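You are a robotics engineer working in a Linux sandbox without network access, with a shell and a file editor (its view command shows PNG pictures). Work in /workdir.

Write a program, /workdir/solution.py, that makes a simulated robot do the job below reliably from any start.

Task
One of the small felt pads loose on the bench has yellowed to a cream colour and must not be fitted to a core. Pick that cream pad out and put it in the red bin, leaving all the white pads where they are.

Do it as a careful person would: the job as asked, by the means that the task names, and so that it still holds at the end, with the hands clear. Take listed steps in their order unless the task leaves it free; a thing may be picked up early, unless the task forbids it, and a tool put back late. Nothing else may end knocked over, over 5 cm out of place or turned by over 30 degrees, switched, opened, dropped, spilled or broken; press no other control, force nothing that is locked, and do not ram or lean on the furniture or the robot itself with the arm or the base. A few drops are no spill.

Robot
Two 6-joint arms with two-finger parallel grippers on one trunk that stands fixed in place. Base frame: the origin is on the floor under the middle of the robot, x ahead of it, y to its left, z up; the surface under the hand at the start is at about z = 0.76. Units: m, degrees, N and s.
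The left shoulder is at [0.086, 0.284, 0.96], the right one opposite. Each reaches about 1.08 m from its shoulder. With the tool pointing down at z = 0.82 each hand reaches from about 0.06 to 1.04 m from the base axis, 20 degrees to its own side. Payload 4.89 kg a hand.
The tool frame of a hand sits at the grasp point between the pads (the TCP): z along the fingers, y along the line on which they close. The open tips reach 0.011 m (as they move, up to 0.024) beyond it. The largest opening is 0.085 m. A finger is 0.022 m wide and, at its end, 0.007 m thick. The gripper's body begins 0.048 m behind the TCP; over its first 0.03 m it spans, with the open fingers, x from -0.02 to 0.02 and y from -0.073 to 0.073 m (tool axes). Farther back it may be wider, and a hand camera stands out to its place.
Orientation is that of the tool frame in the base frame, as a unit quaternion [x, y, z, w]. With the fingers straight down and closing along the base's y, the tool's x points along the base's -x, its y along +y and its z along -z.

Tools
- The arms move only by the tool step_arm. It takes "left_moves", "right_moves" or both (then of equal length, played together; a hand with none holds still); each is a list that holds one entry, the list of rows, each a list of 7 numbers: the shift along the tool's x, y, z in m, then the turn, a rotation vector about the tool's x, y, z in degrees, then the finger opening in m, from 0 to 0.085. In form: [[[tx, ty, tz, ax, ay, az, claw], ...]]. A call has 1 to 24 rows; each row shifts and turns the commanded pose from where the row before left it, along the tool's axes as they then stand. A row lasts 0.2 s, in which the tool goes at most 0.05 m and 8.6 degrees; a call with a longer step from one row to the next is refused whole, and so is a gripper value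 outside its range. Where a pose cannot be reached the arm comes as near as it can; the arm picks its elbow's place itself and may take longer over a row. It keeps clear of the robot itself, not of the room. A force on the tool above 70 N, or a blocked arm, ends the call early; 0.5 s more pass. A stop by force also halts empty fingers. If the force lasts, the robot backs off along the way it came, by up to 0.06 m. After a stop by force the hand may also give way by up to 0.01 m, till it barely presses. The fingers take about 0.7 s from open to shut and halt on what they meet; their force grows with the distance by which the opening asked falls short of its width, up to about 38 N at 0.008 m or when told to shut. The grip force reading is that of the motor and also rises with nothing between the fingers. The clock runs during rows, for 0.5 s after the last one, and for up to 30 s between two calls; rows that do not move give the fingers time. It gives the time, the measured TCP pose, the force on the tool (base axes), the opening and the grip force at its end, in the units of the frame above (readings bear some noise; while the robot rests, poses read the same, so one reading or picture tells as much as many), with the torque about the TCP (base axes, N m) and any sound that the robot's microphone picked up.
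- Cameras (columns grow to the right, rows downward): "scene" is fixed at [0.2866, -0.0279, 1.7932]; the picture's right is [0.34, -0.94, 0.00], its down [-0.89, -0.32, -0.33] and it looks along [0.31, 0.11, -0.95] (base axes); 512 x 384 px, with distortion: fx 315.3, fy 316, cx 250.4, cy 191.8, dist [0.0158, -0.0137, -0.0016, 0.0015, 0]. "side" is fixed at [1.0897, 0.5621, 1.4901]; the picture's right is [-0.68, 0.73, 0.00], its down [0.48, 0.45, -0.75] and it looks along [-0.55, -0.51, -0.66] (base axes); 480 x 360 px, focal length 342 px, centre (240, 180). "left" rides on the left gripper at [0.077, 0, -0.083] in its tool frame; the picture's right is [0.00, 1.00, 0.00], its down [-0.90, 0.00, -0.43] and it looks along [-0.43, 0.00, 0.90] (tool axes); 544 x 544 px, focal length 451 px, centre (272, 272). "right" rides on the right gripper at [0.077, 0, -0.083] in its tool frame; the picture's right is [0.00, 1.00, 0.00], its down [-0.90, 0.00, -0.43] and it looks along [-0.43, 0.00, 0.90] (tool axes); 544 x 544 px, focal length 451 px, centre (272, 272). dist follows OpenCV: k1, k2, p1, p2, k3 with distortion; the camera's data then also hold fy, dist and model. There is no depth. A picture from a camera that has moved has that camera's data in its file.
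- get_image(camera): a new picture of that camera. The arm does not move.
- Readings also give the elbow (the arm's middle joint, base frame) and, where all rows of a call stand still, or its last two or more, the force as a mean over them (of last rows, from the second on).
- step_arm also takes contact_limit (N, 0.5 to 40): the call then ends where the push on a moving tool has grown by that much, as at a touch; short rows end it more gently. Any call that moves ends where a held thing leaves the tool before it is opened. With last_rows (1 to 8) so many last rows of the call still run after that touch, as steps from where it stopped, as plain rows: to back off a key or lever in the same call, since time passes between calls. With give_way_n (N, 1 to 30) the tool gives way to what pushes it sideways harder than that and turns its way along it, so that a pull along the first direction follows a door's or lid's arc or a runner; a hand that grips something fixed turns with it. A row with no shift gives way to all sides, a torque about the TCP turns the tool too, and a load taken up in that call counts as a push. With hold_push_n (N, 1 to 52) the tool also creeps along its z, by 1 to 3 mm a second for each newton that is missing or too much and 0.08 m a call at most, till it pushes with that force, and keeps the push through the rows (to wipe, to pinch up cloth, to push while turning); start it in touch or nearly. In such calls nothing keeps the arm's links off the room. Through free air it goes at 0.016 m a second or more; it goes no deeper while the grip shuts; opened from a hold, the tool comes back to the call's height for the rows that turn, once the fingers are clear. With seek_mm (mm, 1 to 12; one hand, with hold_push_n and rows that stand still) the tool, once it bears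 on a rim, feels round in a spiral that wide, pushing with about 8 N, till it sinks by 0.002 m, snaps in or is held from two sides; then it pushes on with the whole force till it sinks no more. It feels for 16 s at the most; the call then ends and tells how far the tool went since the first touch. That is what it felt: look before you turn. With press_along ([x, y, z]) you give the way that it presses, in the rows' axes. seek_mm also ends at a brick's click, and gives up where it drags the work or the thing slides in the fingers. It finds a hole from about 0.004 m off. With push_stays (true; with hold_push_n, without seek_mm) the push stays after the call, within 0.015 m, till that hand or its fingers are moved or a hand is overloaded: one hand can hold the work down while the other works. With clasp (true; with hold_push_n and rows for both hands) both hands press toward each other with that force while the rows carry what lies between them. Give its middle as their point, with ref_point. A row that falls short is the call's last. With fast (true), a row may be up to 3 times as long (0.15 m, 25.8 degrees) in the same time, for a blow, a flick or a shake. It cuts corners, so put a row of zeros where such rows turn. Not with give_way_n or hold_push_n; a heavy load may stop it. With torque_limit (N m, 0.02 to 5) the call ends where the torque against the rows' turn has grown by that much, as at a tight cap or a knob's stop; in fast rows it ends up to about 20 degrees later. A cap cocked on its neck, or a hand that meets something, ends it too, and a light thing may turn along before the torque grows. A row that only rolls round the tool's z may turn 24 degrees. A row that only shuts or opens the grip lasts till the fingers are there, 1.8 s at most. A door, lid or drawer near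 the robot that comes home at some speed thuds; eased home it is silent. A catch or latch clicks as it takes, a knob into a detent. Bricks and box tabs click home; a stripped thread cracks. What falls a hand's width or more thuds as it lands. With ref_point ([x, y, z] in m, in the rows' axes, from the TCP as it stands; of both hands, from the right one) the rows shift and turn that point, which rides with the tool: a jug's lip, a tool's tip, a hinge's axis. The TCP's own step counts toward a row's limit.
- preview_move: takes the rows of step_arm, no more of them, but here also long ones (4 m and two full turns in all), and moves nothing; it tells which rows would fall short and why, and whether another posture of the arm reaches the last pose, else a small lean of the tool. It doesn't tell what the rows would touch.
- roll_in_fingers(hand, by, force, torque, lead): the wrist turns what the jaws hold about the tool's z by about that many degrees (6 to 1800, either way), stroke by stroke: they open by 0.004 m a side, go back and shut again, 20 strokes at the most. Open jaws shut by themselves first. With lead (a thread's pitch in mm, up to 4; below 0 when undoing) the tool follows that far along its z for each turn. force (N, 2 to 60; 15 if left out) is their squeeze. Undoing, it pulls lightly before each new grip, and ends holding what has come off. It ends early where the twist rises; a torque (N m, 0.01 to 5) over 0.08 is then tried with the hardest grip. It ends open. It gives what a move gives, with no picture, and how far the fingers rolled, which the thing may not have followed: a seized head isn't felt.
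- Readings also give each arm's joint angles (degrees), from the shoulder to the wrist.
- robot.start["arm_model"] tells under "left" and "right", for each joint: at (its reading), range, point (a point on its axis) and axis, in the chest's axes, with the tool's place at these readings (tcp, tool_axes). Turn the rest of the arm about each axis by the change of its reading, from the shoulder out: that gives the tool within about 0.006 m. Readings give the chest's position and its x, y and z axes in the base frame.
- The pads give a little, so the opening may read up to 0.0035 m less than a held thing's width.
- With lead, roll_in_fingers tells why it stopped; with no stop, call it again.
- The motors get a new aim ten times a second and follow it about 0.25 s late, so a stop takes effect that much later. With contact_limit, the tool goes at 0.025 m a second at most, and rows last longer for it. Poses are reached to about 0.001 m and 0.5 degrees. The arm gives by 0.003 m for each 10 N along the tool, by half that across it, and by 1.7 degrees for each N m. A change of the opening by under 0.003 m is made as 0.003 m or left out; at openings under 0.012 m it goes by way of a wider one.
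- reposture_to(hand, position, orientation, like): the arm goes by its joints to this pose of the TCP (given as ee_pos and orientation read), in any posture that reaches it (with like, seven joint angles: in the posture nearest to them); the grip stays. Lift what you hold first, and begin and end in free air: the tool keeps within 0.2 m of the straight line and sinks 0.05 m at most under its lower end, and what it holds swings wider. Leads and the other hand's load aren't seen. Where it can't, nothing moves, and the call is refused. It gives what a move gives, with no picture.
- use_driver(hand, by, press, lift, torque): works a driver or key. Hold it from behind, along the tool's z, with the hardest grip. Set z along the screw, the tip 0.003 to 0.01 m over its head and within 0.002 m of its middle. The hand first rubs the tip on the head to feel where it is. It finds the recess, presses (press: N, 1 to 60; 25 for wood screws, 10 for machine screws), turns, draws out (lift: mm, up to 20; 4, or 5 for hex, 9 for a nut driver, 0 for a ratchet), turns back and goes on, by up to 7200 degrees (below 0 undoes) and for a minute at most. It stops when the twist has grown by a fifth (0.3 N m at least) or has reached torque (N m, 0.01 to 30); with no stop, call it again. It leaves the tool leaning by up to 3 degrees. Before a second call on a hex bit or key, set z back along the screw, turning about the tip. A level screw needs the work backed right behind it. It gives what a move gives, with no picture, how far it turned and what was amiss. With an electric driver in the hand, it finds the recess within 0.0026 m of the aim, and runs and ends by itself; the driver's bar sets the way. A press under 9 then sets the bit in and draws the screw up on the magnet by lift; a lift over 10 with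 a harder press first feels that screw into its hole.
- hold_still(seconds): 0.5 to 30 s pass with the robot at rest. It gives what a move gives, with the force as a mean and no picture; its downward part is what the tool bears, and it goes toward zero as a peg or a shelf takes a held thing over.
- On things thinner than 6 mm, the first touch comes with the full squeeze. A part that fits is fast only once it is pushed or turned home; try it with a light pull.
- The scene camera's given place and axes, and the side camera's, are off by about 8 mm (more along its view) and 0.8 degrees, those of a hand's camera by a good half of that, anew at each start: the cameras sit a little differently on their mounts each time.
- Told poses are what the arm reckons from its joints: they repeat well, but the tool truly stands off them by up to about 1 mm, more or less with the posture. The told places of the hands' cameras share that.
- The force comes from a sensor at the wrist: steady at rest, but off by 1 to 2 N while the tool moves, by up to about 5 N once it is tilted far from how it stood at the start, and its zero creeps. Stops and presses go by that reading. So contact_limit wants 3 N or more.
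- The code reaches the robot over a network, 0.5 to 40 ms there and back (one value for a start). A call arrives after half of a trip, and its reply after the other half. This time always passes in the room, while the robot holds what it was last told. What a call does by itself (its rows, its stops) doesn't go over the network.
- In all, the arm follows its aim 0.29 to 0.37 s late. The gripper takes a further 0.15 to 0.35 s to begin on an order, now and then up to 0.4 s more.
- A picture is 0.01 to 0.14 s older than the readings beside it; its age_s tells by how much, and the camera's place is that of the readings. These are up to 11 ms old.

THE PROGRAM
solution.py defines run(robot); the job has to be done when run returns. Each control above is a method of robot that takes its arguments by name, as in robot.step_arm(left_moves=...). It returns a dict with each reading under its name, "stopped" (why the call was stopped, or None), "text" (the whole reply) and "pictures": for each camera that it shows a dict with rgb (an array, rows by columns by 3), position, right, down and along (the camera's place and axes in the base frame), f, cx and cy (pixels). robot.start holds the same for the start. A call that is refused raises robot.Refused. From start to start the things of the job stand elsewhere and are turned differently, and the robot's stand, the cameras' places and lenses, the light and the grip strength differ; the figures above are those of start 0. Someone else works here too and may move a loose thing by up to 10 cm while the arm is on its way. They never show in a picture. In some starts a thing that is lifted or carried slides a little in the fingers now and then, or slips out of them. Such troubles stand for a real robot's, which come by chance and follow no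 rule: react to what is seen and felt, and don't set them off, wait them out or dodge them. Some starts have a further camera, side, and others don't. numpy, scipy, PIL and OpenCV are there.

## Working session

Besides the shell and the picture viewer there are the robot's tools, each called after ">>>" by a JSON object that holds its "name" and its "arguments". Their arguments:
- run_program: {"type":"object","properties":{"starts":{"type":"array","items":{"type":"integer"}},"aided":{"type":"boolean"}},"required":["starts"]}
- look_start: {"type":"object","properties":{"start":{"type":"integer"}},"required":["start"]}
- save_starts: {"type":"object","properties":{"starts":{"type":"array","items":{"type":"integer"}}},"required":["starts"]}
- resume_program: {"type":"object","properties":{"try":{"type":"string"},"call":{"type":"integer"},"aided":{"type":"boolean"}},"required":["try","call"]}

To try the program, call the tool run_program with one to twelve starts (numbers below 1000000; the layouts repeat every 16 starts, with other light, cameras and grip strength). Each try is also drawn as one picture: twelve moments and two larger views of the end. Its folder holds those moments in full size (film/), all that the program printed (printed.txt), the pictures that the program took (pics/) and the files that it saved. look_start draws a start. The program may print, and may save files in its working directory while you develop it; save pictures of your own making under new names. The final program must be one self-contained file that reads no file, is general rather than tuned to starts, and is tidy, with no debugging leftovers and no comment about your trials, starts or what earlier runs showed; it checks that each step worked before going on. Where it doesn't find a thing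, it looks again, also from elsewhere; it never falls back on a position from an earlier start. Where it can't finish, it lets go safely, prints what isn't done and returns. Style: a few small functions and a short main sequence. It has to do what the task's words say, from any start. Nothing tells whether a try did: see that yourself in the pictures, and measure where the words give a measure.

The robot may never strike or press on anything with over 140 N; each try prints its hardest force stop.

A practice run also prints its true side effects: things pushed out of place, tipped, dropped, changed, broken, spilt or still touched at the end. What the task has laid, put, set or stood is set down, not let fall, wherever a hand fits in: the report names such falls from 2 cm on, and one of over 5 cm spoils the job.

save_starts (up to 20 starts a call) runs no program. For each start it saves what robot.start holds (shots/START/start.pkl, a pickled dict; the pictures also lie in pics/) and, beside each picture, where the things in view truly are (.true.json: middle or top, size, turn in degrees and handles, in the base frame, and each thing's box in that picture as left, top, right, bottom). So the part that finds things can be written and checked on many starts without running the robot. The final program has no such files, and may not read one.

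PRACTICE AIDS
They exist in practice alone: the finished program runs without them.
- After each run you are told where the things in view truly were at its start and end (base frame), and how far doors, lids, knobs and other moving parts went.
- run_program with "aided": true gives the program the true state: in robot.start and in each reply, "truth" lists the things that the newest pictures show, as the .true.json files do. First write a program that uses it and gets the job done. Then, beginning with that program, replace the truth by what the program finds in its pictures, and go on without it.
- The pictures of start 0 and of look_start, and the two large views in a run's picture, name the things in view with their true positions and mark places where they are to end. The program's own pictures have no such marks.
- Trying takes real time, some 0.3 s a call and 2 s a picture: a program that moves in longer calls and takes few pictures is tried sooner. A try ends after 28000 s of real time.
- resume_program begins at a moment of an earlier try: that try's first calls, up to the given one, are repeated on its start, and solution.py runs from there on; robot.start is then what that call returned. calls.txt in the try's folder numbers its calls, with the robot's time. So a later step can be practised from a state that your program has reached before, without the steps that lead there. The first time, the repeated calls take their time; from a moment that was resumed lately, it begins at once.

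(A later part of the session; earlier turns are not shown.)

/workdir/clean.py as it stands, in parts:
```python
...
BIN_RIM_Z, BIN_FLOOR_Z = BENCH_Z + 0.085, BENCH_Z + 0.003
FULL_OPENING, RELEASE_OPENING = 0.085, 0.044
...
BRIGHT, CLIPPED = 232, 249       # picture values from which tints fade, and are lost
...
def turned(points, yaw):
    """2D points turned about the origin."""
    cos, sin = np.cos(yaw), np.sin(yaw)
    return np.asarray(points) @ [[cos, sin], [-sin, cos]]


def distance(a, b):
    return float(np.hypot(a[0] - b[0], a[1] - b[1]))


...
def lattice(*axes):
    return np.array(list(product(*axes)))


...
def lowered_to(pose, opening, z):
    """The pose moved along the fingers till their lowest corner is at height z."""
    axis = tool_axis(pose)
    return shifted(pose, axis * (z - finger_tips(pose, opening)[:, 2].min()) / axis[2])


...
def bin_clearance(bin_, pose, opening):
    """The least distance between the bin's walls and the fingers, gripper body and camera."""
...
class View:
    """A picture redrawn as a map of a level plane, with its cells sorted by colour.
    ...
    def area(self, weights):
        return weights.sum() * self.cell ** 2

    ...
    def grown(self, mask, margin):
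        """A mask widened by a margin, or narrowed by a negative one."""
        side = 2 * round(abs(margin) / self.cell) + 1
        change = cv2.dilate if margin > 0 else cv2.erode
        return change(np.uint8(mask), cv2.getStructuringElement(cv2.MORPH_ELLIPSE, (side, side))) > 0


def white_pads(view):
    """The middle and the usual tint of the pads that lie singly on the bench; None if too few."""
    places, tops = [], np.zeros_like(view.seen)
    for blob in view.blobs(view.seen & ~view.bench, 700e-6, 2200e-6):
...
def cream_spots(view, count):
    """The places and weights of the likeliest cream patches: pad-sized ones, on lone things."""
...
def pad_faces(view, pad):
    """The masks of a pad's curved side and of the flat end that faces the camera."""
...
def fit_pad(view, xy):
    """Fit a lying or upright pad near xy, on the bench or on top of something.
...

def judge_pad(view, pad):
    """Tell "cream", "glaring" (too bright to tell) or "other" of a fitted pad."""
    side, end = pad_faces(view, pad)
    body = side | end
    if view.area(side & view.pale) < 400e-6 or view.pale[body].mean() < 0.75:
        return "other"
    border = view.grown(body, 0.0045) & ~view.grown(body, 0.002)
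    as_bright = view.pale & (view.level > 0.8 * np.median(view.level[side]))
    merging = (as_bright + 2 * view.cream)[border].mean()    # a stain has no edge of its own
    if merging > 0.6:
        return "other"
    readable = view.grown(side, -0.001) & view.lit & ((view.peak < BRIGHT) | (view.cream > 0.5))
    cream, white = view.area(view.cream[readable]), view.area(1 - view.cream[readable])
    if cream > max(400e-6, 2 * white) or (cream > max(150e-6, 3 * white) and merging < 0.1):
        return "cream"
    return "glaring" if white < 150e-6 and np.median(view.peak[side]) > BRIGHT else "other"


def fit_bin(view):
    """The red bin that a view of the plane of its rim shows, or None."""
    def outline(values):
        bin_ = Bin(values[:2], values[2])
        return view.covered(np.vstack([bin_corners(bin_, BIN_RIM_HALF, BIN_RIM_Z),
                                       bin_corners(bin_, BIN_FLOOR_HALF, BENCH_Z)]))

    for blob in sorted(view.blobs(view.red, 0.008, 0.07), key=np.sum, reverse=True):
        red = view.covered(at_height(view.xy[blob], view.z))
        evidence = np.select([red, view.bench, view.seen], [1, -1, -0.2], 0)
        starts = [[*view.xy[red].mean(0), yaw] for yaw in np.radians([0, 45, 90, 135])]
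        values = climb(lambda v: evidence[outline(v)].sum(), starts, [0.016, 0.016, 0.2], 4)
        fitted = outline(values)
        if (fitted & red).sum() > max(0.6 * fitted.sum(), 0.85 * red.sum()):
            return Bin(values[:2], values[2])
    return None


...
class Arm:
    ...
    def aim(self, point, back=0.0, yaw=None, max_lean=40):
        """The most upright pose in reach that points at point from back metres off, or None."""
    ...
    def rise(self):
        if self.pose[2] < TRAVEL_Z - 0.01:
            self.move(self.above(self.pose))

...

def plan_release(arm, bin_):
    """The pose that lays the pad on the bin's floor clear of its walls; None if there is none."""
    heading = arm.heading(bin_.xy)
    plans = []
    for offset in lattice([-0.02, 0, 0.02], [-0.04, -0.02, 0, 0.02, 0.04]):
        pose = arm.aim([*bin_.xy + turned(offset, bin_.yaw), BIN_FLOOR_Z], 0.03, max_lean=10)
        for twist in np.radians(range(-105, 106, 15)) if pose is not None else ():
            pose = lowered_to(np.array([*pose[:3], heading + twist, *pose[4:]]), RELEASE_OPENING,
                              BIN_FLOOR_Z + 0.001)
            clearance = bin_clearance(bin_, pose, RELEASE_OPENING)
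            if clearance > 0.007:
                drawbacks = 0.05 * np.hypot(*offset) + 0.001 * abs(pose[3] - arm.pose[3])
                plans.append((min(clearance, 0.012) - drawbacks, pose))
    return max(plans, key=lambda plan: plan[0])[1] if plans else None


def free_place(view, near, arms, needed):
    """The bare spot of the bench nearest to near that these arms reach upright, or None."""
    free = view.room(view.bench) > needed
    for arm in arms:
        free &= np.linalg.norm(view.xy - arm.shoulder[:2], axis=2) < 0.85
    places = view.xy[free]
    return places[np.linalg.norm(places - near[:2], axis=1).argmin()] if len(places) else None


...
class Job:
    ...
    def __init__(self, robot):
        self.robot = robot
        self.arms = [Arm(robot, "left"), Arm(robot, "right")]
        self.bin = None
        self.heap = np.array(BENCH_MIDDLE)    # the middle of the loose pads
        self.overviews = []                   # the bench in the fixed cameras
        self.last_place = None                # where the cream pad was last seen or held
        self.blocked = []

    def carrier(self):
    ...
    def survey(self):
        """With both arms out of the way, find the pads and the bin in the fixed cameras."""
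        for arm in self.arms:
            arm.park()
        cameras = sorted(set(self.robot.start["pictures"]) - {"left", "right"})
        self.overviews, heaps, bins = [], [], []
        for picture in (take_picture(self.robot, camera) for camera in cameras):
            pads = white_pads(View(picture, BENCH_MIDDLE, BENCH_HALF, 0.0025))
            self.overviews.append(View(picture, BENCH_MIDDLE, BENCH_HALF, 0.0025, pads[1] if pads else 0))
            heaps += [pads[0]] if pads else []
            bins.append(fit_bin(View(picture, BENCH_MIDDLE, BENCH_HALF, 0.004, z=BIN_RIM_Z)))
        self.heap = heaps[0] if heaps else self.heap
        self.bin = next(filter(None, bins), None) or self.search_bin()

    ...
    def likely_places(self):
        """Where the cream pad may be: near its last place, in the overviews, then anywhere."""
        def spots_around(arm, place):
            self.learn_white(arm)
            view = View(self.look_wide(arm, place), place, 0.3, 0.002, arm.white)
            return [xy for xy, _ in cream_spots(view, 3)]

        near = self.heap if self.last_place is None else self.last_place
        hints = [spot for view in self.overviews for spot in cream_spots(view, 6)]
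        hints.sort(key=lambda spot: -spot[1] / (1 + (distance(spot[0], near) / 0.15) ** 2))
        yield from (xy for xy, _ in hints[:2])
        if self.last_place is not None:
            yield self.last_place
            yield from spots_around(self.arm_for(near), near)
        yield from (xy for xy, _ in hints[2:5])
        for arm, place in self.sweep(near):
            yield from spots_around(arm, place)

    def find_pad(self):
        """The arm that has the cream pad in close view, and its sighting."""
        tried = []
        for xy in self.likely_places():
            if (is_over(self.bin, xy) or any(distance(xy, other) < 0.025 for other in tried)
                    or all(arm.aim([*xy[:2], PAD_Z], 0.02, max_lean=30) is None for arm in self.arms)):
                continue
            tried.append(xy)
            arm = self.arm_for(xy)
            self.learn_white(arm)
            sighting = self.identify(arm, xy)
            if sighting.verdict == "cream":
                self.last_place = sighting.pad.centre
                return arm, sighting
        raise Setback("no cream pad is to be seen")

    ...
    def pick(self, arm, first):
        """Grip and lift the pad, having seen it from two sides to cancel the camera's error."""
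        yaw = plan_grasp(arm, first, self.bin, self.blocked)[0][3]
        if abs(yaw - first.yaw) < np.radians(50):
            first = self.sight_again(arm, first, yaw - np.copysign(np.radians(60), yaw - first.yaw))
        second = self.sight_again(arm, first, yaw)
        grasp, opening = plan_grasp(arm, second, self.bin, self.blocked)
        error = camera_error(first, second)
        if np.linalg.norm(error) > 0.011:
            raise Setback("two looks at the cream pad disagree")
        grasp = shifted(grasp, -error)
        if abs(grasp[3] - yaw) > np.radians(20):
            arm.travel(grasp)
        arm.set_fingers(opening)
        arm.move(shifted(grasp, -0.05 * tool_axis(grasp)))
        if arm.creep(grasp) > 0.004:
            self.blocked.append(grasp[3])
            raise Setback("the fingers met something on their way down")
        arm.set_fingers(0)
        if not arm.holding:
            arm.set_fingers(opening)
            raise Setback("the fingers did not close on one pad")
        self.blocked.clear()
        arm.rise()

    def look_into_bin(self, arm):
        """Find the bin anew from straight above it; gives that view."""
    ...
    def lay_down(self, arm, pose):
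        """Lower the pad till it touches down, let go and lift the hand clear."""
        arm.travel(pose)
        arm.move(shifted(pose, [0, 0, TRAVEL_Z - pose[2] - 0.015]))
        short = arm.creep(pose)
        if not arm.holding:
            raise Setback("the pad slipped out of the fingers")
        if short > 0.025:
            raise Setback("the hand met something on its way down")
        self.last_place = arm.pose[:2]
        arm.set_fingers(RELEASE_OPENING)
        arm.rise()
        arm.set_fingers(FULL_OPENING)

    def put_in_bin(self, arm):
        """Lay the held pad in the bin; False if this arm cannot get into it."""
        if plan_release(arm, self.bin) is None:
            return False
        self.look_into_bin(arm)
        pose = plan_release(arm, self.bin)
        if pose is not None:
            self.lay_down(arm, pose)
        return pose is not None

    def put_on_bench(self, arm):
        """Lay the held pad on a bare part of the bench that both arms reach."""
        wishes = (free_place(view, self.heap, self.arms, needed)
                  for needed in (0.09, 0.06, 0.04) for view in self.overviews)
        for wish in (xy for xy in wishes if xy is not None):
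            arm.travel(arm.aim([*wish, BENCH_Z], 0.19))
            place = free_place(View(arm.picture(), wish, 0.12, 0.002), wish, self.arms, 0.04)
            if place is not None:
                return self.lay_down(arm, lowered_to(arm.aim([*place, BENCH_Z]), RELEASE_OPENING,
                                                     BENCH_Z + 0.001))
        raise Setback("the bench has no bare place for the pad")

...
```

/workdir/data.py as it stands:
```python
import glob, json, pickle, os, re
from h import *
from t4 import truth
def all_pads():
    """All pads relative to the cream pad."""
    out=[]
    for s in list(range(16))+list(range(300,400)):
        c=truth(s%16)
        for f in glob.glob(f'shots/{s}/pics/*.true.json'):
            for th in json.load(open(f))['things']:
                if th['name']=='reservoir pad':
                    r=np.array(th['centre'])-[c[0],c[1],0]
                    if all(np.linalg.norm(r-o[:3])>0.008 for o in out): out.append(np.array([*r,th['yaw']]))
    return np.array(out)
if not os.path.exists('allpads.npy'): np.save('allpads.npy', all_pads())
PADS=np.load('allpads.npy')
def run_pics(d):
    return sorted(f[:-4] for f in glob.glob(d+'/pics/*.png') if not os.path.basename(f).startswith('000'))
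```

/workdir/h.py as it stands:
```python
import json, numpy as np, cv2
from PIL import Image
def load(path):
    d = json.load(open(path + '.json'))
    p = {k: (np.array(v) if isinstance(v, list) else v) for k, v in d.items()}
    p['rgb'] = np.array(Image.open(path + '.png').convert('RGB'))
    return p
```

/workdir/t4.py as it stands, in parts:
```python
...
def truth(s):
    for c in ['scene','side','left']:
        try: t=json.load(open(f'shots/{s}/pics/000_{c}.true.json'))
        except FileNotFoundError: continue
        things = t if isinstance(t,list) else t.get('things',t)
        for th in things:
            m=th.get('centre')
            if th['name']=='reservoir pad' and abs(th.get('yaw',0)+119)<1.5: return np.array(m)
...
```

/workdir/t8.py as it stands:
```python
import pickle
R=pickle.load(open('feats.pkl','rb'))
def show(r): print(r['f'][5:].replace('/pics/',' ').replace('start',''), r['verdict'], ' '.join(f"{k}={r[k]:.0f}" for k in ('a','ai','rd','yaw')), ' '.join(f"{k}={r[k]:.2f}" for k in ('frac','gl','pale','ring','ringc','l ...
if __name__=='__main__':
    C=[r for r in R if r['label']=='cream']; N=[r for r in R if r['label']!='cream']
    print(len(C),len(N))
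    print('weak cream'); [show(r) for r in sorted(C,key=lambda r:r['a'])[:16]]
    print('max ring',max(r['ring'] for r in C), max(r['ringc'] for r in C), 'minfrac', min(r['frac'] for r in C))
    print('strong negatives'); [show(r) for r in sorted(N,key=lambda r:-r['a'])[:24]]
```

```bash
cd /workdir && cat > t12.py <<'EOF'
from data import *
import clean as S, sys
from multiprocessing import Pool
import t7
def feats(view,pad):
    ft=t7.feats(view,pad)
    side,end=S.pad_faces(view,pad); body=side|end
    if ft is None:
        if not end.any() or not side.any(): return None
        ft=dict(a=0,ai=0,rd=0,frac=0,gl=0,pale=view.pale[body].mean(),ring=0,ringc=0,lv=0,raised=0,up=pad.upright,yaw=np.degrees(pad.yaw)%180,x=pad.centre[0],y=pad.centre[1])
    ft['spill']=view.area(view.cream[view.grown(body,0.015)&~view.grown(body,0.003)])*1e6
    if pad.upright:
        top=np.median(view.level[end])
        ft['over']=view.area((view.level>0.85*top)&view.pale&view.grown(body,0.004)&~view.grown(end,0.0015))/view.area(end)
        ft['fill']=(view.level[end]>0.85*top).mean()
    return ft
def one(d):
    s=int(d.split('start')[1]); t=truth(s%16); out=[]
    for cam in ('left','right'):
        fs=[f for f in run_pics(d) if f.endswith(cam)]
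        white=None
        for f in fs[:40]:
            p=load(f)
            if white is None:
                r=S.white_pads(S.View(p,t[:2]+[-0.13,-0.09],0.3,0.0015)); white=r[1] if r else None
                continue
            if p['position'][2]>1.0: continue
            axis=p['position']+p['along']*(0.769-p['position'][2])/p['along'][2]
            wide=S.View(p,axis,0.11,0.001,white)
            cands=[xy for xy,a in S.cream_spots(wide,2)]
            cands+=[q[:2]+t[:2] for q in PADS if S.distance(q[:2]+t[:2],axis)<(0.13 if q[2]>0.773 else 0.05)]
            if s==400 and S.distance(axis,(0.651,-0.035))<0.1: cands.append(np.array((0.651,-0.035)))
            done=[]
            for xy in cands:
                if any(S.distance(xy,o)<0.015 for o in done): continue
                done.append(xy)
                v=S.View(p,xy,0.065,0.0007,white); pad=S.fit_pad(v,xy); ft=feats(v,pad)
                if ft is None: continue
                dist=[S.distance(pad.centre,q[:2]+t[:2]) for q in PADS]; q=PADS[np.argmin(dist)]
                ft['label']='cream' if S.distance(pad.centre,t)<0.016 else ('standing' if q[2]>0.773 else 'white') if min(dist)<0.018 else 'other'
                if s==400 and S.distance(pad.centre,(0.651,-0.035))<0.015: ft['label']='standing'
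                ft['terr']=min(dist); ft['f']=f; ft['verdict']=S.judge_pad(v,pad); ft['off']=S.distance(xy,axis); out.append(ft)
    return out
if __name__=='__main__':
    with Pool(2) as P: R=sum(P.map(one,sorted(glob.glob('runs/013_*')+glob.glob('runs/014_start40[02]')+glob.glob('runs/006_*'))),[])
    pickle.dump(R,open('feats.pkl','wb')); print(len(R))
EOF
python t12.py | tail -1; python - <<'EOF'
from t8 import *
import numpy as np
pc=lambda v: np.round(np.percentile(v,[0,10,25,50,75,90,100]),2)
for lab in ('standing','white'):
    X=[r for r in R if r['label']==lab]
    print(lab,len(X),'upright',sum(r['up'] for r in X),'over',pc([r['over'] for r in X if r['up']]),'fill',pc([r['fill'] for r in X if r['up']]))
print([(round(r['over'],2),round(r['fill'],2),round(r['yaw']),round(r['raised'],3)) for r in R if r['label']=='standing' and '400' in r['f'] and r['up']])
print('cream spill',pc([r['spill'] for r in R if r['label']=='cream']))
print('brush spill',pc([r['spill'] for r in R if r['y']<-0.55 and r['a']>300]))
print('stain r spill',pc([r['spill'] for r in R if -0.55<r['y']<-0.38 and r['x']>1 and r['a']>300]), pc([r['ring'] for r in R if -0.55<r['y']<-0.38 and r['x']>1 and r['a']>300]))
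print('stain l spill',pc([r['spill'] for r in R if r['y']>0.55 and r['a']>300]))
print('white spill',pc([r['spill'] for r in R if r['label']=='white' and '013' in r['f']]))
[show(r) for r in R if '402' in r['f'] and abs(r['y']+0.077)<0.01 and abs(r['x']-0.67)<0.01][:0]
EOF
```

```text
473
standing 14 upright 14 over [0. 0. 0. 0. 0. 0. 0.] fill [0.86 0.91 0.92 0.94 0.95 0.96 0.97]
white 159 upright 97 over [0.05 0.16 0.19 0.25 0.48 0.8  1.29] fill [0.58 0.68 0.85 0.94 0.97 0.98 1.  ]
[(np.float64(0.0), np.float64(0.93), 173, 0), (np.float64(0.0), np.float64(0.95), 170, 0)]
cream spill [0. 0. 0. 0. 0. 0. 0.]
brush spill [140.19 164.5  197.97 239.49 305.26 331.32 343.42]
stain r spill [163.55 203.83 241.85 278.17 330.74 374.31 408.2 ] [0.5  0.5  0.51 0.53 0.56 0.58 0.62]
stain l spill [487.74 512.13 522.83 676.88 717.47 736.52 943.04]
white spill [0.   0.   0.   0.   0.   0.18 9.55]
014_402 040_right glaring a=131 ai=122 rd=129 yaw=163 frac=0.94 gl=0.83 pale=0.94 ring=0.16 ringc=0.01 lv=0.84 raised=0.00 x=0.67 y=-0.08 
014_402 044_right glaring a=250 ai=228 rd=244 yaw=163 frac=0.93 gl=0.79 pale=0.93 ring=0.16 ringc=0.01 lv=0.89 raised=0.00 x=0.67 y=-0.08 
014_402 047_right glaring a=118 ai=108 rd=120 yaw=163 frac=0.89 gl=0.81 pale=0.94 ring=0.17 ringc=0.01 lv=0.83 raised=0.00 x=0.67 y=-0.08 
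014_402 051_right glaring a=119 ai=90 rd=103 yaw=163 frac=0.87 gl=0.86 pale=0.91 ring=0.09 ringc=0.02 lv=0.87 raised=0.00 x=0.67 y=-0.08 
014_402 055_right glaring a=120 ai=102 rd=108 yaw=161 frac=0.95 gl=0.86 pale=0.92 ring=0.17 ringc=0.01 lv=0.83 raised=0.00 x=0.67 y=-0.08 
014_402 059_right glaring a=336 ai=315 rd=324 yaw=161 frac=0.97 gl=0.76 pale=0.93 ring=0.16 ringc=0.02 lv=0.89 raised=0.00 x=0.67 y=-0.08 
014_402 062_right glaring a=126 ai=118 rd=128 yaw=161 frac=0.91 gl=0.79 pale=0.94 ring=0.17 ringc=0.01 lv=0.83 raised=0.00 x=0.67 y=-0.08 
014_402 066_right glaring a=126 ai=94 rd=107 yaw=163 frac=0.87 gl=0.86 pale=0.91 ring=0.08 ringc=0.01 lv=0.87 raised=0.00 x=0.67 y=-0.08 
014_402 072_right glaring a=128 ai=106 rd=110 yaw=163 frac=0.96 gl=0.84 pale=0.94 ring=0.16 ringc=0.01 lv=0.84 raised=0.00 x=0.67 y=-0.08 
014_402 076_right glaring a=197 ai=173 rd=191 yaw=163 frac=0.90 gl=0.81 pale=0.93 ring=0.16 ringc=0.01 lv=0.88 raised=0.00 x=0.67 y=-0.08 
014_402 079_right glaring a=112 ai=105 rd=118 yaw=162 frac=0.88 gl=0.83 pale=0.94 ring=0.16 ringc=0.01 lv=0.83 raised=0.00 x=0.67 y=-0.08 
014_402 083_right glaring a=148 ai=123 rd=138 yaw=161 frac=0.89 gl=0.86 pale=0.92 ring=0.08 ringc=0.01 lv=0.88 raised=0.00 x=0.67 y=-0.08 
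014_402 128_right glaring a=144 ai=124 rd=137 yaw=73 frac=0.90 gl=0.83 pale=0.92 ring=0.09 ringc=0.01 lv=0.83 raised=0.00 x=0.67 y=-0.08 
014_402 134_right cream a=230 ai=218 rd=225 yaw=73 frac=0.97 gl=0.79 pale=0.93 ring=0.04 ringc=0.00 lv=0.89 raised=0.00 x=0.67 y=-0.08 
014_402 136_right glaring a=147 ai=127 rd=136 yaw=161 frac=0.93 gl=0.81 pale=0.93 ring=0.17 ringc=0.00 lv=0.85 raised=0.00 x=0.67 y=-0.08 
014_402 138_right glaring a=66 ai=53 rd=65 yaw=73 frac=0.81 gl=0.92 pale=0.94 ring=0.12 ringc=0.01 lv=0.88 raised=0.00 x=0.67 y=-0.07 
```

```bash
cd /workdir && python - <<'EOF'
s=open('clean.py').read()
old=s[s.index("def judge_pad("):s.index("def fit_bin(")]
new='''def judge_pad(view, pad):
    """Tell of a fitted pad: "cream", "glaring" or "upright" (its colour is hidden), or "other"."""
    side, end = pad_faces(view, pad)
    body, top = side | end, end if pad.upright else side
    if view.area(top & view.pale) < 350e-6 or view.pale[body].mean() < 0.75:
        return "other"
    as_bright = view.pale & (view.level > 0.83 * np.median(view.level[top]))
    merging = as_bright[view.band(body, 0.002, 0.0045)].mean()
    if merging > 0.55 or view.area(view.cream[view.band(body, 0.003, 0.015)]) > 70e-6:
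        return "other"    # a stain, or part of something larger
    readable = view.grown(side, -0.001) & view.lit & ((view.peak < BRIGHT) | (view.cream > 0.5))
    cream, white = view.area(view.cream[readable]), view.area(1 - view.cream[readable])
    if cream > max(400e-6, 2 * white) or cream > max(150e-6, (3 if merging < 0.1 else 6) * white):
        return "cream"
    if pad.upright:
        return "upright" if view.area(as_bright & view.band(end, 0.0015, 0.006)) < 15e-6 else "other"
    glaring = white < 150e-6 and merging < 0.3 and np.median(view.peak[side]) > BRIGHT
    return "glaring" if glaring else "other"


def newcomers(view, earlier):
    """The places of pad-sized pale things that an earlier view lacks, creamiest first."""
    blobs = view.blobs(view.pale & ~earlier.grown(earlier.pale, 0.003), 250e-6, 1800e-6)
    return [view.xy[blob].mean(0) for blob in sorted(blobs, key=lambda blob: -view.cream[blob].sum())]


'''
s=s.replace(old,new)
s=s.replace('''(side, side))) > 0
''','''(side, side))) > 0

    def band(self, mask, near, far):
        """The mask of the cells between two distances from another mask."""
        return self.grown(mask, far) & ~self.grown(mask, near)
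''')

old=s[s.index("def plan_release("):s.index("def free_place(")]
new='''def plan_release(arm, bin_, max_lean, least_room):
    """The pose that lays the pad on the bin's floor clear of its walls; None if there is none."""
    heading = arm.heading(bin_.xy)
    plans = []
    for offset in lattice([-0.03, -0.015, 0, 0.015, 0.03], [-0.04, -0.02, 0, 0.02, 0.04]):
        aimed = arm.aim([*bin_.xy + turned(offset, bin_.yaw), BIN_FLOOR_Z], 0.03, max_lean=max_lean)
        for twist in np.radians(range(-105, 106, 15)) if aimed is not None else ():
            pose = np.array([*aimed[:3], heading + twist, *aimed[4:]])
            pose = lowered_to(pose, RELEASE_OPENING, BIN_FLOOR_Z + 0.001)
            room = bin_clearance(bin_, pose, RELEASE_OPENING)
            if room > least_room:
                drawbacks = (0.05 * np.hypot(*offset) + 0.01 * np.hypot(*pose[4:])
                             + 0.001 * abs(pose[3] - arm.pose[3]))
                plans.append((min(room, 0.012) - drawbacks, pose))
    return max(plans, key=lambda plan: plan[0])[1] if plans else None


'''
s=s.replace(old,new)

old=s[s.index("    def put_in_bin("):s.index("    def put_on_bench(")]
new='''    def release_pose(self, arm):
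        """Where an arm lets go in the bin; None if that is better left to the other arm."""
        if arm is not min(self.arms, key=lambda other: distance(other.shoulder, self.bin.xy)):
            return plan_release(arm, self.bin, max_lean=10, least_room=0.007)
        return plan_release(arm, self.bin, max_lean=26, least_room=-np.inf)

    def put_in_bin(self, arm):
        """Lay the held pad in the bin; False if this arm cannot get into it."""
        if self.release_pose(arm) is None:
            return False
        self.look_into_bin(arm)
        pose = self.release_pose(arm)
        if pose is not None:
            self.lay_down(arm, pose)
        return pose is not None

'''
s=s.replace(old,new)
s=s.replace("if short > 0.025:","if short > 0.018:")

s=s.replace('''        self.overviews = []                   # the bench in the fixed cameras
''','''        self.overviews = []                   # the bench in the fixed cameras
        self.first_overviews = []
        self.new_places = []                  # where pads have appeared since those
''')
s=s.replace('''        self.heap = heaps[0] if heaps else self.heap
''','''        self.first_overviews = self.first_overviews or self.overviews
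        self.new_places = sum(map(newcomers, self.overviews, self.first_overviews), [])
        self.heap = heaps[0] if heaps else self.heap
''')
s=s.replace('''        """Where the cream pad may be: near its last place, in the overviews, then anywhere."""''',
'''        """Where the cream pad may be: in the overviews, near its last place, then anywhere."""''')
s=s.replace('''        yield from (xy for xy, _ in hints[:2])
''','''        yield from sorted(self.new_places, key=lambda xy: distance(xy, near))[:3]
        yield from (xy for xy, _ in hints[:2])
''')
s=s.replace('''            if sighting.verdict == "cream":
                self.last_place''','''            if self.is_cream(sighting):
                self.last_place''')
s=s.replace('''    def find_pad(self):''','''    def is_cream(self, sighting):
        """By its colour or, where that is hidden, as the one that has been lifted and put elsewhere."""
        is_new = self.lifted and any(distance(sighting.pad.centre, xy) < 0.03 for xy in self.new_places)
        return sighting.verdict == "cream" or (is_new and sighting.verdict != "other")

    def find_pad(self):''')
s=s.replace('''        self.blocked = []
''','''        self.lifted = False
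        self.blocked = []                     # closing directions that have run into something
''')
s=s.replace('''        self.blocked.clear()
        arm.rise()''','''        self.lifted, self.blocked = True, []
        arm.rise()''')
s=s.replace('''    """The places of pad-sized pale things that an earlier view lacks, creamiest first."""
    blobs = view.blobs(view.pale & ~earlier.grown(earlier.pale, 0.003), 250e-6, 1800e-6)
    return [view.xy[blob].mean(0) for blob in sorted(blobs, key=lambda blob: -view.cream[blob].sum())]
''','''    """The places of pad-sized pale things that an earlier view lacks."""
    new = view.lit & ~earlier.grown(earlier.pale, 0.003)
    return [view.xy[blob].mean(0) for blob in view.blobs(new, 250e-6, 1800e-6)]
''')
open('clean.py','w').write(s)
EOF
python t12.py | tail -1; python - <<'EOF'
from t8 import *
from collections import Counter
print(Counter((r['label'],r['verdict']) for r in R))
[show(r) for r in R if r['label']=='cream' and r['verdict']=='other']
print('--')
[show(r) for r in R if r['label']!='cream' and r['verdict']=='cream' and not (abs(r['y']+0.077)<0.01 and '402' in r['f']) and not ('006' in r['f'] and r['y']<-0.05)]
print('--')
[show(r) for r in R if r['label']!='standing' and r['verdict']=='upright'][:5]
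from data import *
import clean as S
for d in sorted(glob.glob('runs/014_*')):
    for cam in ('scene','side'):
        fs=[f for f in run_pics(d) if f.endswith(cam)][:3]
        vs=[]
        for f in fs:
            p=load(f); pads=S.white_pads(S.View(p,S.BENCH_MIDDLE,S.BENCH_HALF,0.0025))
            vs.append(S.View(p,S.BENCH_MIDDLE,S.BENCH_HALF,0.0025,pads[1] if pads else 0))
        print(d[-3:],cam,[np.round(S.newcomers(v,vs[0]),3).tolist() for v in vs[1:]])
EOF
```

```text
473
Counter({('cream', 'cream'): 141, ('other', 'other'): 120, ('white', 'other'): 105, ('white', 'glaring'): 54, ('cream', 'glaring'): 17, ('other', 'glaring'): 17, ('standing', 'upright'): 14, ('other', 'cream'): 5})
--
014_400 051_right cream a=572 ai=562 rd=707 yaw=90 frac=0.76 gl=0.80 pale=1.00 ring=0.47 ringc=0.05 lv=0.98 raised=0.00 x=0.72 y=-0.50 
--
318 scene [[[0.714, -0.011]], [[0.714, -0.011]]]
318 side [[[0.92, -0.262], [0.711, 0.004]], [[0.912, -0.268], [0.711, 0.004]]]
367 scene [[[0.713, 0.254]], [[0.617, 0.248]]]
367 side [[[0.692, 0.251]], [[0.596, 0.246]]]
398 scene [[]]
398 side [[]]
400 scene [[[0.67, -0.021]], [[0.67, -0.022]]]
400 side [[[0.691, -0.681], [0.619, -0.045]], [[0.694, -0.676], [0.619, -0.045]]]
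401 scene [[]]
401 side [[]]
402 scene [[[0.69, -0.05]]]
402 side [[[0.681, -0.088]]]
403 scene [[[0.525, -0.143]]]
403 side [[[0.512, -0.14]]]
404 scene [[]]
404 side [[]]
```

```bash
cd /workdir && wc -l clean.py && sed -n 1,360p clean.py
```

```text
799 clean.py
"""Pick the cream felt pad from among the white ones and set it down in the red bin.

A pose is the array [x, y, z, yaw, lean_x, lean_y]: the TCP, the tool's turn about the
vertical, and how far the fingers lean toward the base's x and y (angles in radians).
"""
from collections import namedtuple
from itertools import product

import cv2
import numpy as np
from scipy import ndimage
from scipy.spatial.transform import Rotation

BENCH_Z = 0.76
BENCH_MIDDLE, BENCH_HALF = (0.72, 0.0), 0.7
PAD_WIDTH, PAD_THICKNESS, PAD_LENGTH = 0.032, 0.018, 0.030
PAD_Z = BENCH_Z + PAD_THICKNESS / 2
BIN_RIM_HALF, BIN_FLOOR_HALF = np.array([0.0765, 0.1015]), np.array([0.062, 0.087])
BIN_RIM_Z, BIN_FLOOR_Z = BENCH_Z + 0.085, BENCH_Z + 0.003

FULL_OPENING, RELEASE_OPENING = 0.085, 0.044
HELD_WIDTHS = (0.004, 0.025)    # one felt pad, squashed by the grip
TIP_REACH, TIP_HALF_WIDTH, TIP_THICKNESS = 0.024, 0.011, 0.007
WRIST_TO_TCP, WRIST_LINK, WRIST_OFFSET = 0.242, 0.1, 0.133
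MAX_STRETCH = 0.803             # shoulder to wrist, with the elbow still a little bent
TRAVEL_Z = BENCH_Z + 0.135      # a carried pad clears the bin's rim
WIDE_LOOK, CLOSE_LOOK, SHADED_LOOK = 0.24, 0.135, 0.06    # from the TCP to the place looked at
BRIGHT, CLIPPED = 232, 249       # picture values from which tints fade, and are lost
TOUCH_N = 4
ATTEMPTS = 10

Pad = namedtuple("Pad", "centre yaw upright")    # yaw: the direction of its width
Bin = namedtuple("Bin", "xy yaw")                # yaw: the direction of its short sides
Sighting = namedtuple("Sighting", "pad verdict view yaw")    # yaw: that of the hand


class Setback(Exception):
    """A step did not work out; the job goes on from a fresh look."""


# ---------------------------------------------------------------- geometry

def turned(points, yaw):
    """2D points turned about the origin."""
    cos, sin = np.cos(yaw), np.sin(yaw)
    return np.asarray(points) @ [[cos, sin], [-sin, cos]]


def distance(a, b):
    return float(np.hypot(a[0] - b[0], a[1] - b[1]))


def at_height(xy, z):
    return np.column_stack([xy, np.full(len(xy), z)])


def lattice(*axes):
    return np.array(list(product(*axes)))


def leaning(lean_x, lean_y):
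    return Rotation.from_rotvec([lean_y, -lean_x, 0])


def rotation(pose):
    return leaning(*pose[4:]) * Rotation.from_euler("yz", [np.pi, pose[3]])


def tool_axis(pose):
    lean = np.hypot(*pose[4:])
    return np.array([*pose[4:] * np.sinc(lean / np.pi), -np.cos(lean)])


def shifted(pose, shift):
    return np.concatenate([pose[:3] + shift, pose[3:]])


def finger_tips(pose, opening):
    """Points all over the ends of both fingers."""
    across = opening / 2 + np.linspace(0, TIP_THICKNESS, 3)
    points = lattice(np.linspace(-TIP_HALF_WIDTH, TIP_HALF_WIDTH, 5), [*across, *-across], [TIP_REACH])
    return rotation(pose).apply(points) + pose[:3]


def lowered_to(pose, opening, z):
    """The pose moved along the fingers till their lowest corner is at height z."""
    axis = tool_axis(pose)
    return shifted(pose, axis * (z - finger_tips(pose, opening)[:, 2].min()) / axis[2])


def bin_corners(bin_, half, z):
    return at_height(turned(lattice([-1, 1], [-1, 1]) * half, bin_.yaw) + bin_.xy, z)


def is_over(bin_, xy):
    return bool((abs(turned(np.subtract(xy[:2], bin_.xy), -bin_.yaw)) < BIN_RIM_HALF).all())


def bin_clearance(bin_, pose, opening):
    """The least distance between the bin's walls and the fingers, gripper body and camera."""
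    span = np.linspace(-1, 1, 9)
    hand = np.vstack([lattice([-0.014, 0.014], span * (opening / 2 + 0.025), [0, -0.025]),
                      lattice([-0.02, 0.02], span * 0.073, [-0.048]),
                      lattice(0.068 + span * 0.03, [-0.022, 0, 0.022], [-0.069])])
    points = np.vstack([rotation(pose).apply(hand) + pose[:3], finger_tips(pose, opening)])
    xy = abs(turned(points[:, :2] - bin_.xy, -bin_.yaw))
    beside = np.maximum((BIN_FLOOR_HALF - xy).min(1), (xy - BIN_RIM_HALF).max(1))
    return np.maximum(beside, points[:, 2] - BIN_RIM_Z).min()


def pad_height(upright):
    return PAD_LENGTH if upright else PAD_THICKNESS


def pad_ends(pad):
    """The rims of a pad's two flat, oval ends."""
    angle = np.linspace(0, 2 * np.pi, 20, endpoint=False)
    wide, thick = (np.sign(c) * abs(c) ** 0.85 * size / 2 for c, size in
                   ((np.cos(angle), PAD_WIDTH), (np.sin(angle), PAD_THICKNESS)))
    ends = []
    for side in (-1, 1):
        along = np.full(len(angle), side * PAD_LENGTH / 2)
        y, z = (thick, along) if pad.upright else (along, thick)
        ends.append(np.column_stack([turned(np.column_stack([wide, y]), pad.yaw), z]) + pad.centre)
    return ends


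# ---------------------------------------------------------------- seeing

def project(picture, points):
    """The columns and rows at which points appear in a picture."""
    rays = points - picture["position"]
    depth = np.maximum(rays @ picture["along"], 1e-3)
    u, v = rays @ picture["right"] / depth, rays @ picture["down"] / depth
    k1, k2, p1, p2, k3 = picture.get("dist", np.zeros(5))
    r2 = np.minimum(u * u + v * v, 2.0)
    gain = 1 + r2 * (k1 + r2 * (k2 + r2 * k3))
    u, v = (u * gain + 2 * p1 * u * v + p2 * (r2 + 2 * u * u),
            v * gain + 2 * p2 * u * v + p1 * (r2 + 2 * v * v))
    return (np.float32(picture["cx"] - 0.5 + picture["f"] * u),
            np.float32(picture["cy"] - 0.5 + picture.get("fy", picture["f"]) * v))


class View:
    """A picture redrawn as a map of a level plane, with its cells sorted by colour.

    white is the tint (log of red and green over blue) of a white pad in that camera.
    """

    def __init__(self, picture, centre, half, cell, white=(0, 0), z=PAD_Z):
        self.eye, self.cell, self.z = np.asarray(picture["position"]), cell, z
        self.origin = np.asarray(centre[:2]) - half
        steps = np.arange(0, 2 * half, cell)
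        self.xy = np.dstack(np.meshgrid(steps, steps)) + self.origin
        column, row = project(picture, np.dstack([self.xy, np.full(self.xy.shape[:2], z)]))
        blur = np.clip(0.5 * cell * picture["f"] / (self.eye[2] - z), 0.4, 1.5)
        rgb = cv2.GaussianBlur(np.float32(picture["rgb"]), (0, 0), blur)
        self.seen = (column > 1) & (column < rgb.shape[1] - 2) & (row > 1) & (row < rgb.shape[0] - 2)
        rgb = 1 + cv2.remap(rgb, column, row, cv2.INTER_LINEAR)

        self.level, self.peak = rgb.mean(2), rgb.max(2)
        self.glaring = self.peak > CLIPPED
        self.tint = tint = np.log(rgb[..., :2] / rgb[..., 2:]) - white
        green = tint[..., 1] - tint[..., 0]
        yellow = np.where(self.glaring, tint.max(2), tint.mean(2))    # clipping only hides yellow
        self.bench = self.seen & (green > 0.16) & (green < 1.4) & (abs(tint[..., 1] - 0.25) < 0.4)
        self.red = self.seen & (green < -0.55) & (tint[..., 1] < -0.3 * green)
        self.pale = self.seen & (abs(green) < 0.11) & (abs(yellow) < 0.16) & (self.level > 40)
        brightest = ndimage.maximum_filter(self.level * self.pale, round(0.04 / cell))
        self.lit = self.pale & (self.level > np.maximum(60, 0.62 * brightest))    # shade looks yellowish
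        readable = self.lit & (abs(green) < 0.06) & (rgb[..., 2] < CLIPPED)
        self.cream = readable * np.interp(yellow, [0.04, 0.06, 0.12, 0.15], [0, 1, 1, 0])

    def area(self, weights):
        return weights.sum() * self.cell ** 2

    def covered(self, points):
        """The mask of the cells that a convex body with these corners hides."""
        rays = points - self.eye
        xy = self.eye[:2] + rays[:, :2] * (self.z - self.eye[2]) / rays[:, 2:]
        outline = cv2.convexHull(np.int32(np.round((xy - self.origin) / self.cell * 16)))
        return cv2.fillConvexPoly(np.zeros(self.seen.shape, np.uint8), outline, 1, shift=4) > 0

    def blobs(self, mask, least, most):
        """The masks of the connected patches whose area lies between least and most."""
        side = max(2, round(0.005 / self.cell))
        mask = cv2.morphologyEx(np.uint8(mask), cv2.MORPH_OPEN, np.ones((side, side)))
        count, labels, stats, _ = cv2.connectedComponentsWithStats(mask)
        return [labels == i for i in range(1, count)
                if least < stats[i, cv2.CC_STAT_AREA] * self.cell ** 2 < most]

    def room(self, free):
        """Each cell's distance from the nearest one that is not free; negative within those."""
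        return self.cell * (ndimage.distance_transform_edt(free) - ndimage.distance_transform_edt(~free))

    def grown(self, mask, margin):
        """A mask widened by a margin, or narrowed by a negative one."""
        side = 2 * round(abs(margin) / self.cell) + 1
        change = cv2.dilate if margin > 0 else cv2.erode
        return change(np.uint8(mask), cv2.getStructuringElement(cv2.MORPH_ELLIPSE, (side, side))) > 0

    def band(self, mask, near, far):
        """The mask of the cells between two distances from another mask."""
        return self.grown(mask, far) & ~self.grown(mask, near)


def white_pads(view):
    """The middle and the usual tint of the pads that lie singly on the bench; None if too few."""
    places, tops = [], np.zeros_like(view.seen)
    for blob in view.blobs(view.seen & ~view.bench, 700e-6, 2200e-6):
        top = blob & view.pale & (view.level > max(90, 0.68 * view.level[blob].max()))
        if top.sum() > 0.35 * blob.sum() and np.ptp(view.xy[blob], axis=0).max() < 0.06:
            places.append(view.xy[blob].mean(0))
            tops |= top & view.grown(blob, -0.003)
    if len(places) < 5 or not tops.any():
        return None
    unclipped = view.peak <= max(BRIGHT, np.percentile(view.peak[tops], 4))
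    return np.median(places, axis=0), np.percentile(view.tint[tops & unclipped], 35, axis=0)


def cream_spots(view, count):
    """The places and weights of the likeliest cream patches: pad-sized ones, on lone things."""
    def area_within(side):
        cells = round(side / view.cell) | 1
        return cv2.boxFilter(cream, -1, (cells, cells), normalize=False) * view.cell ** 2

    lone = sum(view.blobs(view.pale, 300e-6, 2500e-6))
    solid = view.grown(view.grown(view.pale, -0.005), 0.005)
    cream = view.cream * solid * (0.2 + 0.8 * lone)
    area = 2 * area_within(0.044) - area_within(0.07)
    peaks = ndimage.gaussian_filter(area, 0.006 / view.cell)
    spots = []
    for _ in range(count):
        best = np.unravel_index(peaks.argmax(), peaks.shape)
        if area[best] > 15e-6:
            spots.append((view.xy[best], area[best]))
        peaks[np.linalg.norm(view.xy - view.xy[best], axis=2) < 0.04] = -np.inf
    return spots


def climb(score, starts, steps, rounds):
    """The parameters with the highest score that ever finer steps from these starts lead to."""
    moves = [sign * move for move in np.diag(steps) if move.any() for sign in (1, -1)]
    results = []
    for best in np.array(starts, float):
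        value = score(best)
        for scale in 0.5 ** np.arange(rounds):
            before = -np.inf
            while value > before:
                before = value
                for move in moves:
                    trial = score(best + scale * move)
                    if trial > value:
                        best, value = best + scale * move, trial
        results.append((value, best))
    return max(results, key=lambda result: result[0])[1]


def pad_faces(view, pad):
    """The masks of a pad's curved side and of the flat end that faces the camera."""
    ends = pad_ends(pad)
    end = np.zeros_like(view.seen)
    for rim in ends:
        if (view.eye - rim.mean(0)) @ (rim.mean(0) - pad.centre) > 0:
            end = view.covered(rim)
    return view.covered(np.vstack(ends)) & ~end, end


def fit_pad(view, xy):
    """Fit a lying or upright pad near xy, on the bench or on top of something.

    Only the curved side of the yellowed pad is cream; its ends look like any other pad's.
    """
    as_side = np.where(view.pale, np.maximum(1.2 * view.cream - 0.2, 0.8 * view.glaring - 0.2), -1)
    as_end = np.where(view.pale, 0.5 - view.cream, -1)

    def posed(values):
        x, y, yaw, raised, upright = values
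        rest = np.array([x, y, BENCH_Z + pad_height(upright) / 2])
        sight = view.eye - rest
        return Pad(rest + sight * np.clip(raised, 0, 0.04) / sight[2], yaw, bool(upright))

    def score(values):
        side, end = pad_faces(view, posed(values))
        return as_side[side].sum() + as_end[end].sum()

    starts = [[*xy, yaw, 0, upright] for yaw in np.radians(range(0, 180, 30)) for upright in (0, 1)]
    resting = climb(score, starts, [0.004, 0.004, 0.2, 0, 0], 4)
    raised = climb(score, [resting], [0.002, 0.002, 0.1, 0.008, 0], 3)
    return posed(raised if raised[3] > 0.01 else resting)


def judge_pad(view, pad):
    """Tell of a fitted pad: "cream", "glaring" or "upright" (its colour is hidden), or "other"."""
    side, end = pad_faces(view, pad)
    body, top = side | end, end if pad.upright else side
    if view.area(top & view.pale) < 350e-6 or view.pale[body].mean() < 0.75:
        return "other"
    as_bright = view.pale & (view.level > 0.83 * np.median(view.level[top]))
    merging = as_bright[view.band(body, 0.002, 0.0045)].mean()
    if merging > 0.55 or view.area(view.cream[view.band(body, 0.003, 0.015)]) > 70e-6:
        return "other"    # a stain, or part of something larger
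    readable = view.grown(side, -0.001) & view.lit & ((view.peak < BRIGHT) | (view.cream > 0.5))
    cream, white = view.area(view.cream[readable]), view.area(1 - view.cream[readable])
    if cream > max(400e-6, 2 * white) or cream > max(150e-6, (3 if merging < 0.1 else 6) * white):
        return "cream"
    if pad.upright:
        return "upright" if view.area(as_bright & view.band(end, 0.0015, 0.006)) < 15e-6 else "other"
    glaring = white < 150e-6 and merging < 0.3 and np.median(view.peak[side]) > BRIGHT
    return "glaring" if glaring else "other"


def newcomers(view, earlier):
    """The places of pad-sized pale things that an earlier view lacks."""
    new = view.lit & ~earlier.grown(earlier.pale, 0.003)
    return [view.xy[blob].mean(0) for blob in view.blobs(new, 250e-6, 1800e-6)]


def fit_bin(view):
    """The red bin that a view of the plane of its rim shows, or None."""
    def outline(values):
        bin_ = Bin(values[:2], values[2])
        return view.covered(np.vstack([bin_corners(bin_, BIN_RIM_HALF, BIN_RIM_Z),
                                       bin_corners(bin_, BIN_FLOOR_HALF, BENCH_Z)]))

    for blob in sorted(view.blobs(view.red, 0.008, 0.07), key=np.sum, reverse=True):
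        red = view.covered(at_height(view.xy[blob], view.z))
        evidence = np.select([red, view.bench, view.seen], [1, -1, -0.2], 0)
        starts = [[*view.xy[red].mean(0), yaw] for yaw in np.radians([0, 45, 90, 135])]
        values = climb(lambda v: evidence[outline(v)].sum(), starts, [0.016, 0.016, 0.2], 4)
        fitted = outline(values)
        if (fitted & red).sum() > max(0.6 * fitted.sum(), 0.85 * red.sum()):
            return Bin(values[:2], values[2])
    return None


# ---------------------------------------------------------------- moving

class Arm:
    """One arm with its gripper and camera."""

    def __init__(self, robot, name):
        self.robot, self.name, self.reading = robot, name, robot.start
        self.shoulder = np.add(robot.start["chest position"], robot.start["arm_model"][name]["point"][0])
        self.opening = FULL_OPENING
        self.white = None

    @property
    def pose(self):
        tool = Rotation.from_quat(self.reading[self.name + "_orientation"])
        axis = tool.apply([0, 0, 1])
        lean = axis[:2] / np.sinc(np.arccos(np.clip(-axis[2], -1, 1)) / np.pi)
        ahead = (leaning(*lean).inv() * tool).apply([-1, 0, 0])
        return np.array([*self.reading[self.name + "_ee_pos"], np.arctan2(ahead[1], ahead[0]), *lean])

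    @property
    def width(self):
        return self.reading[self.name + "_width"]

    @property
```

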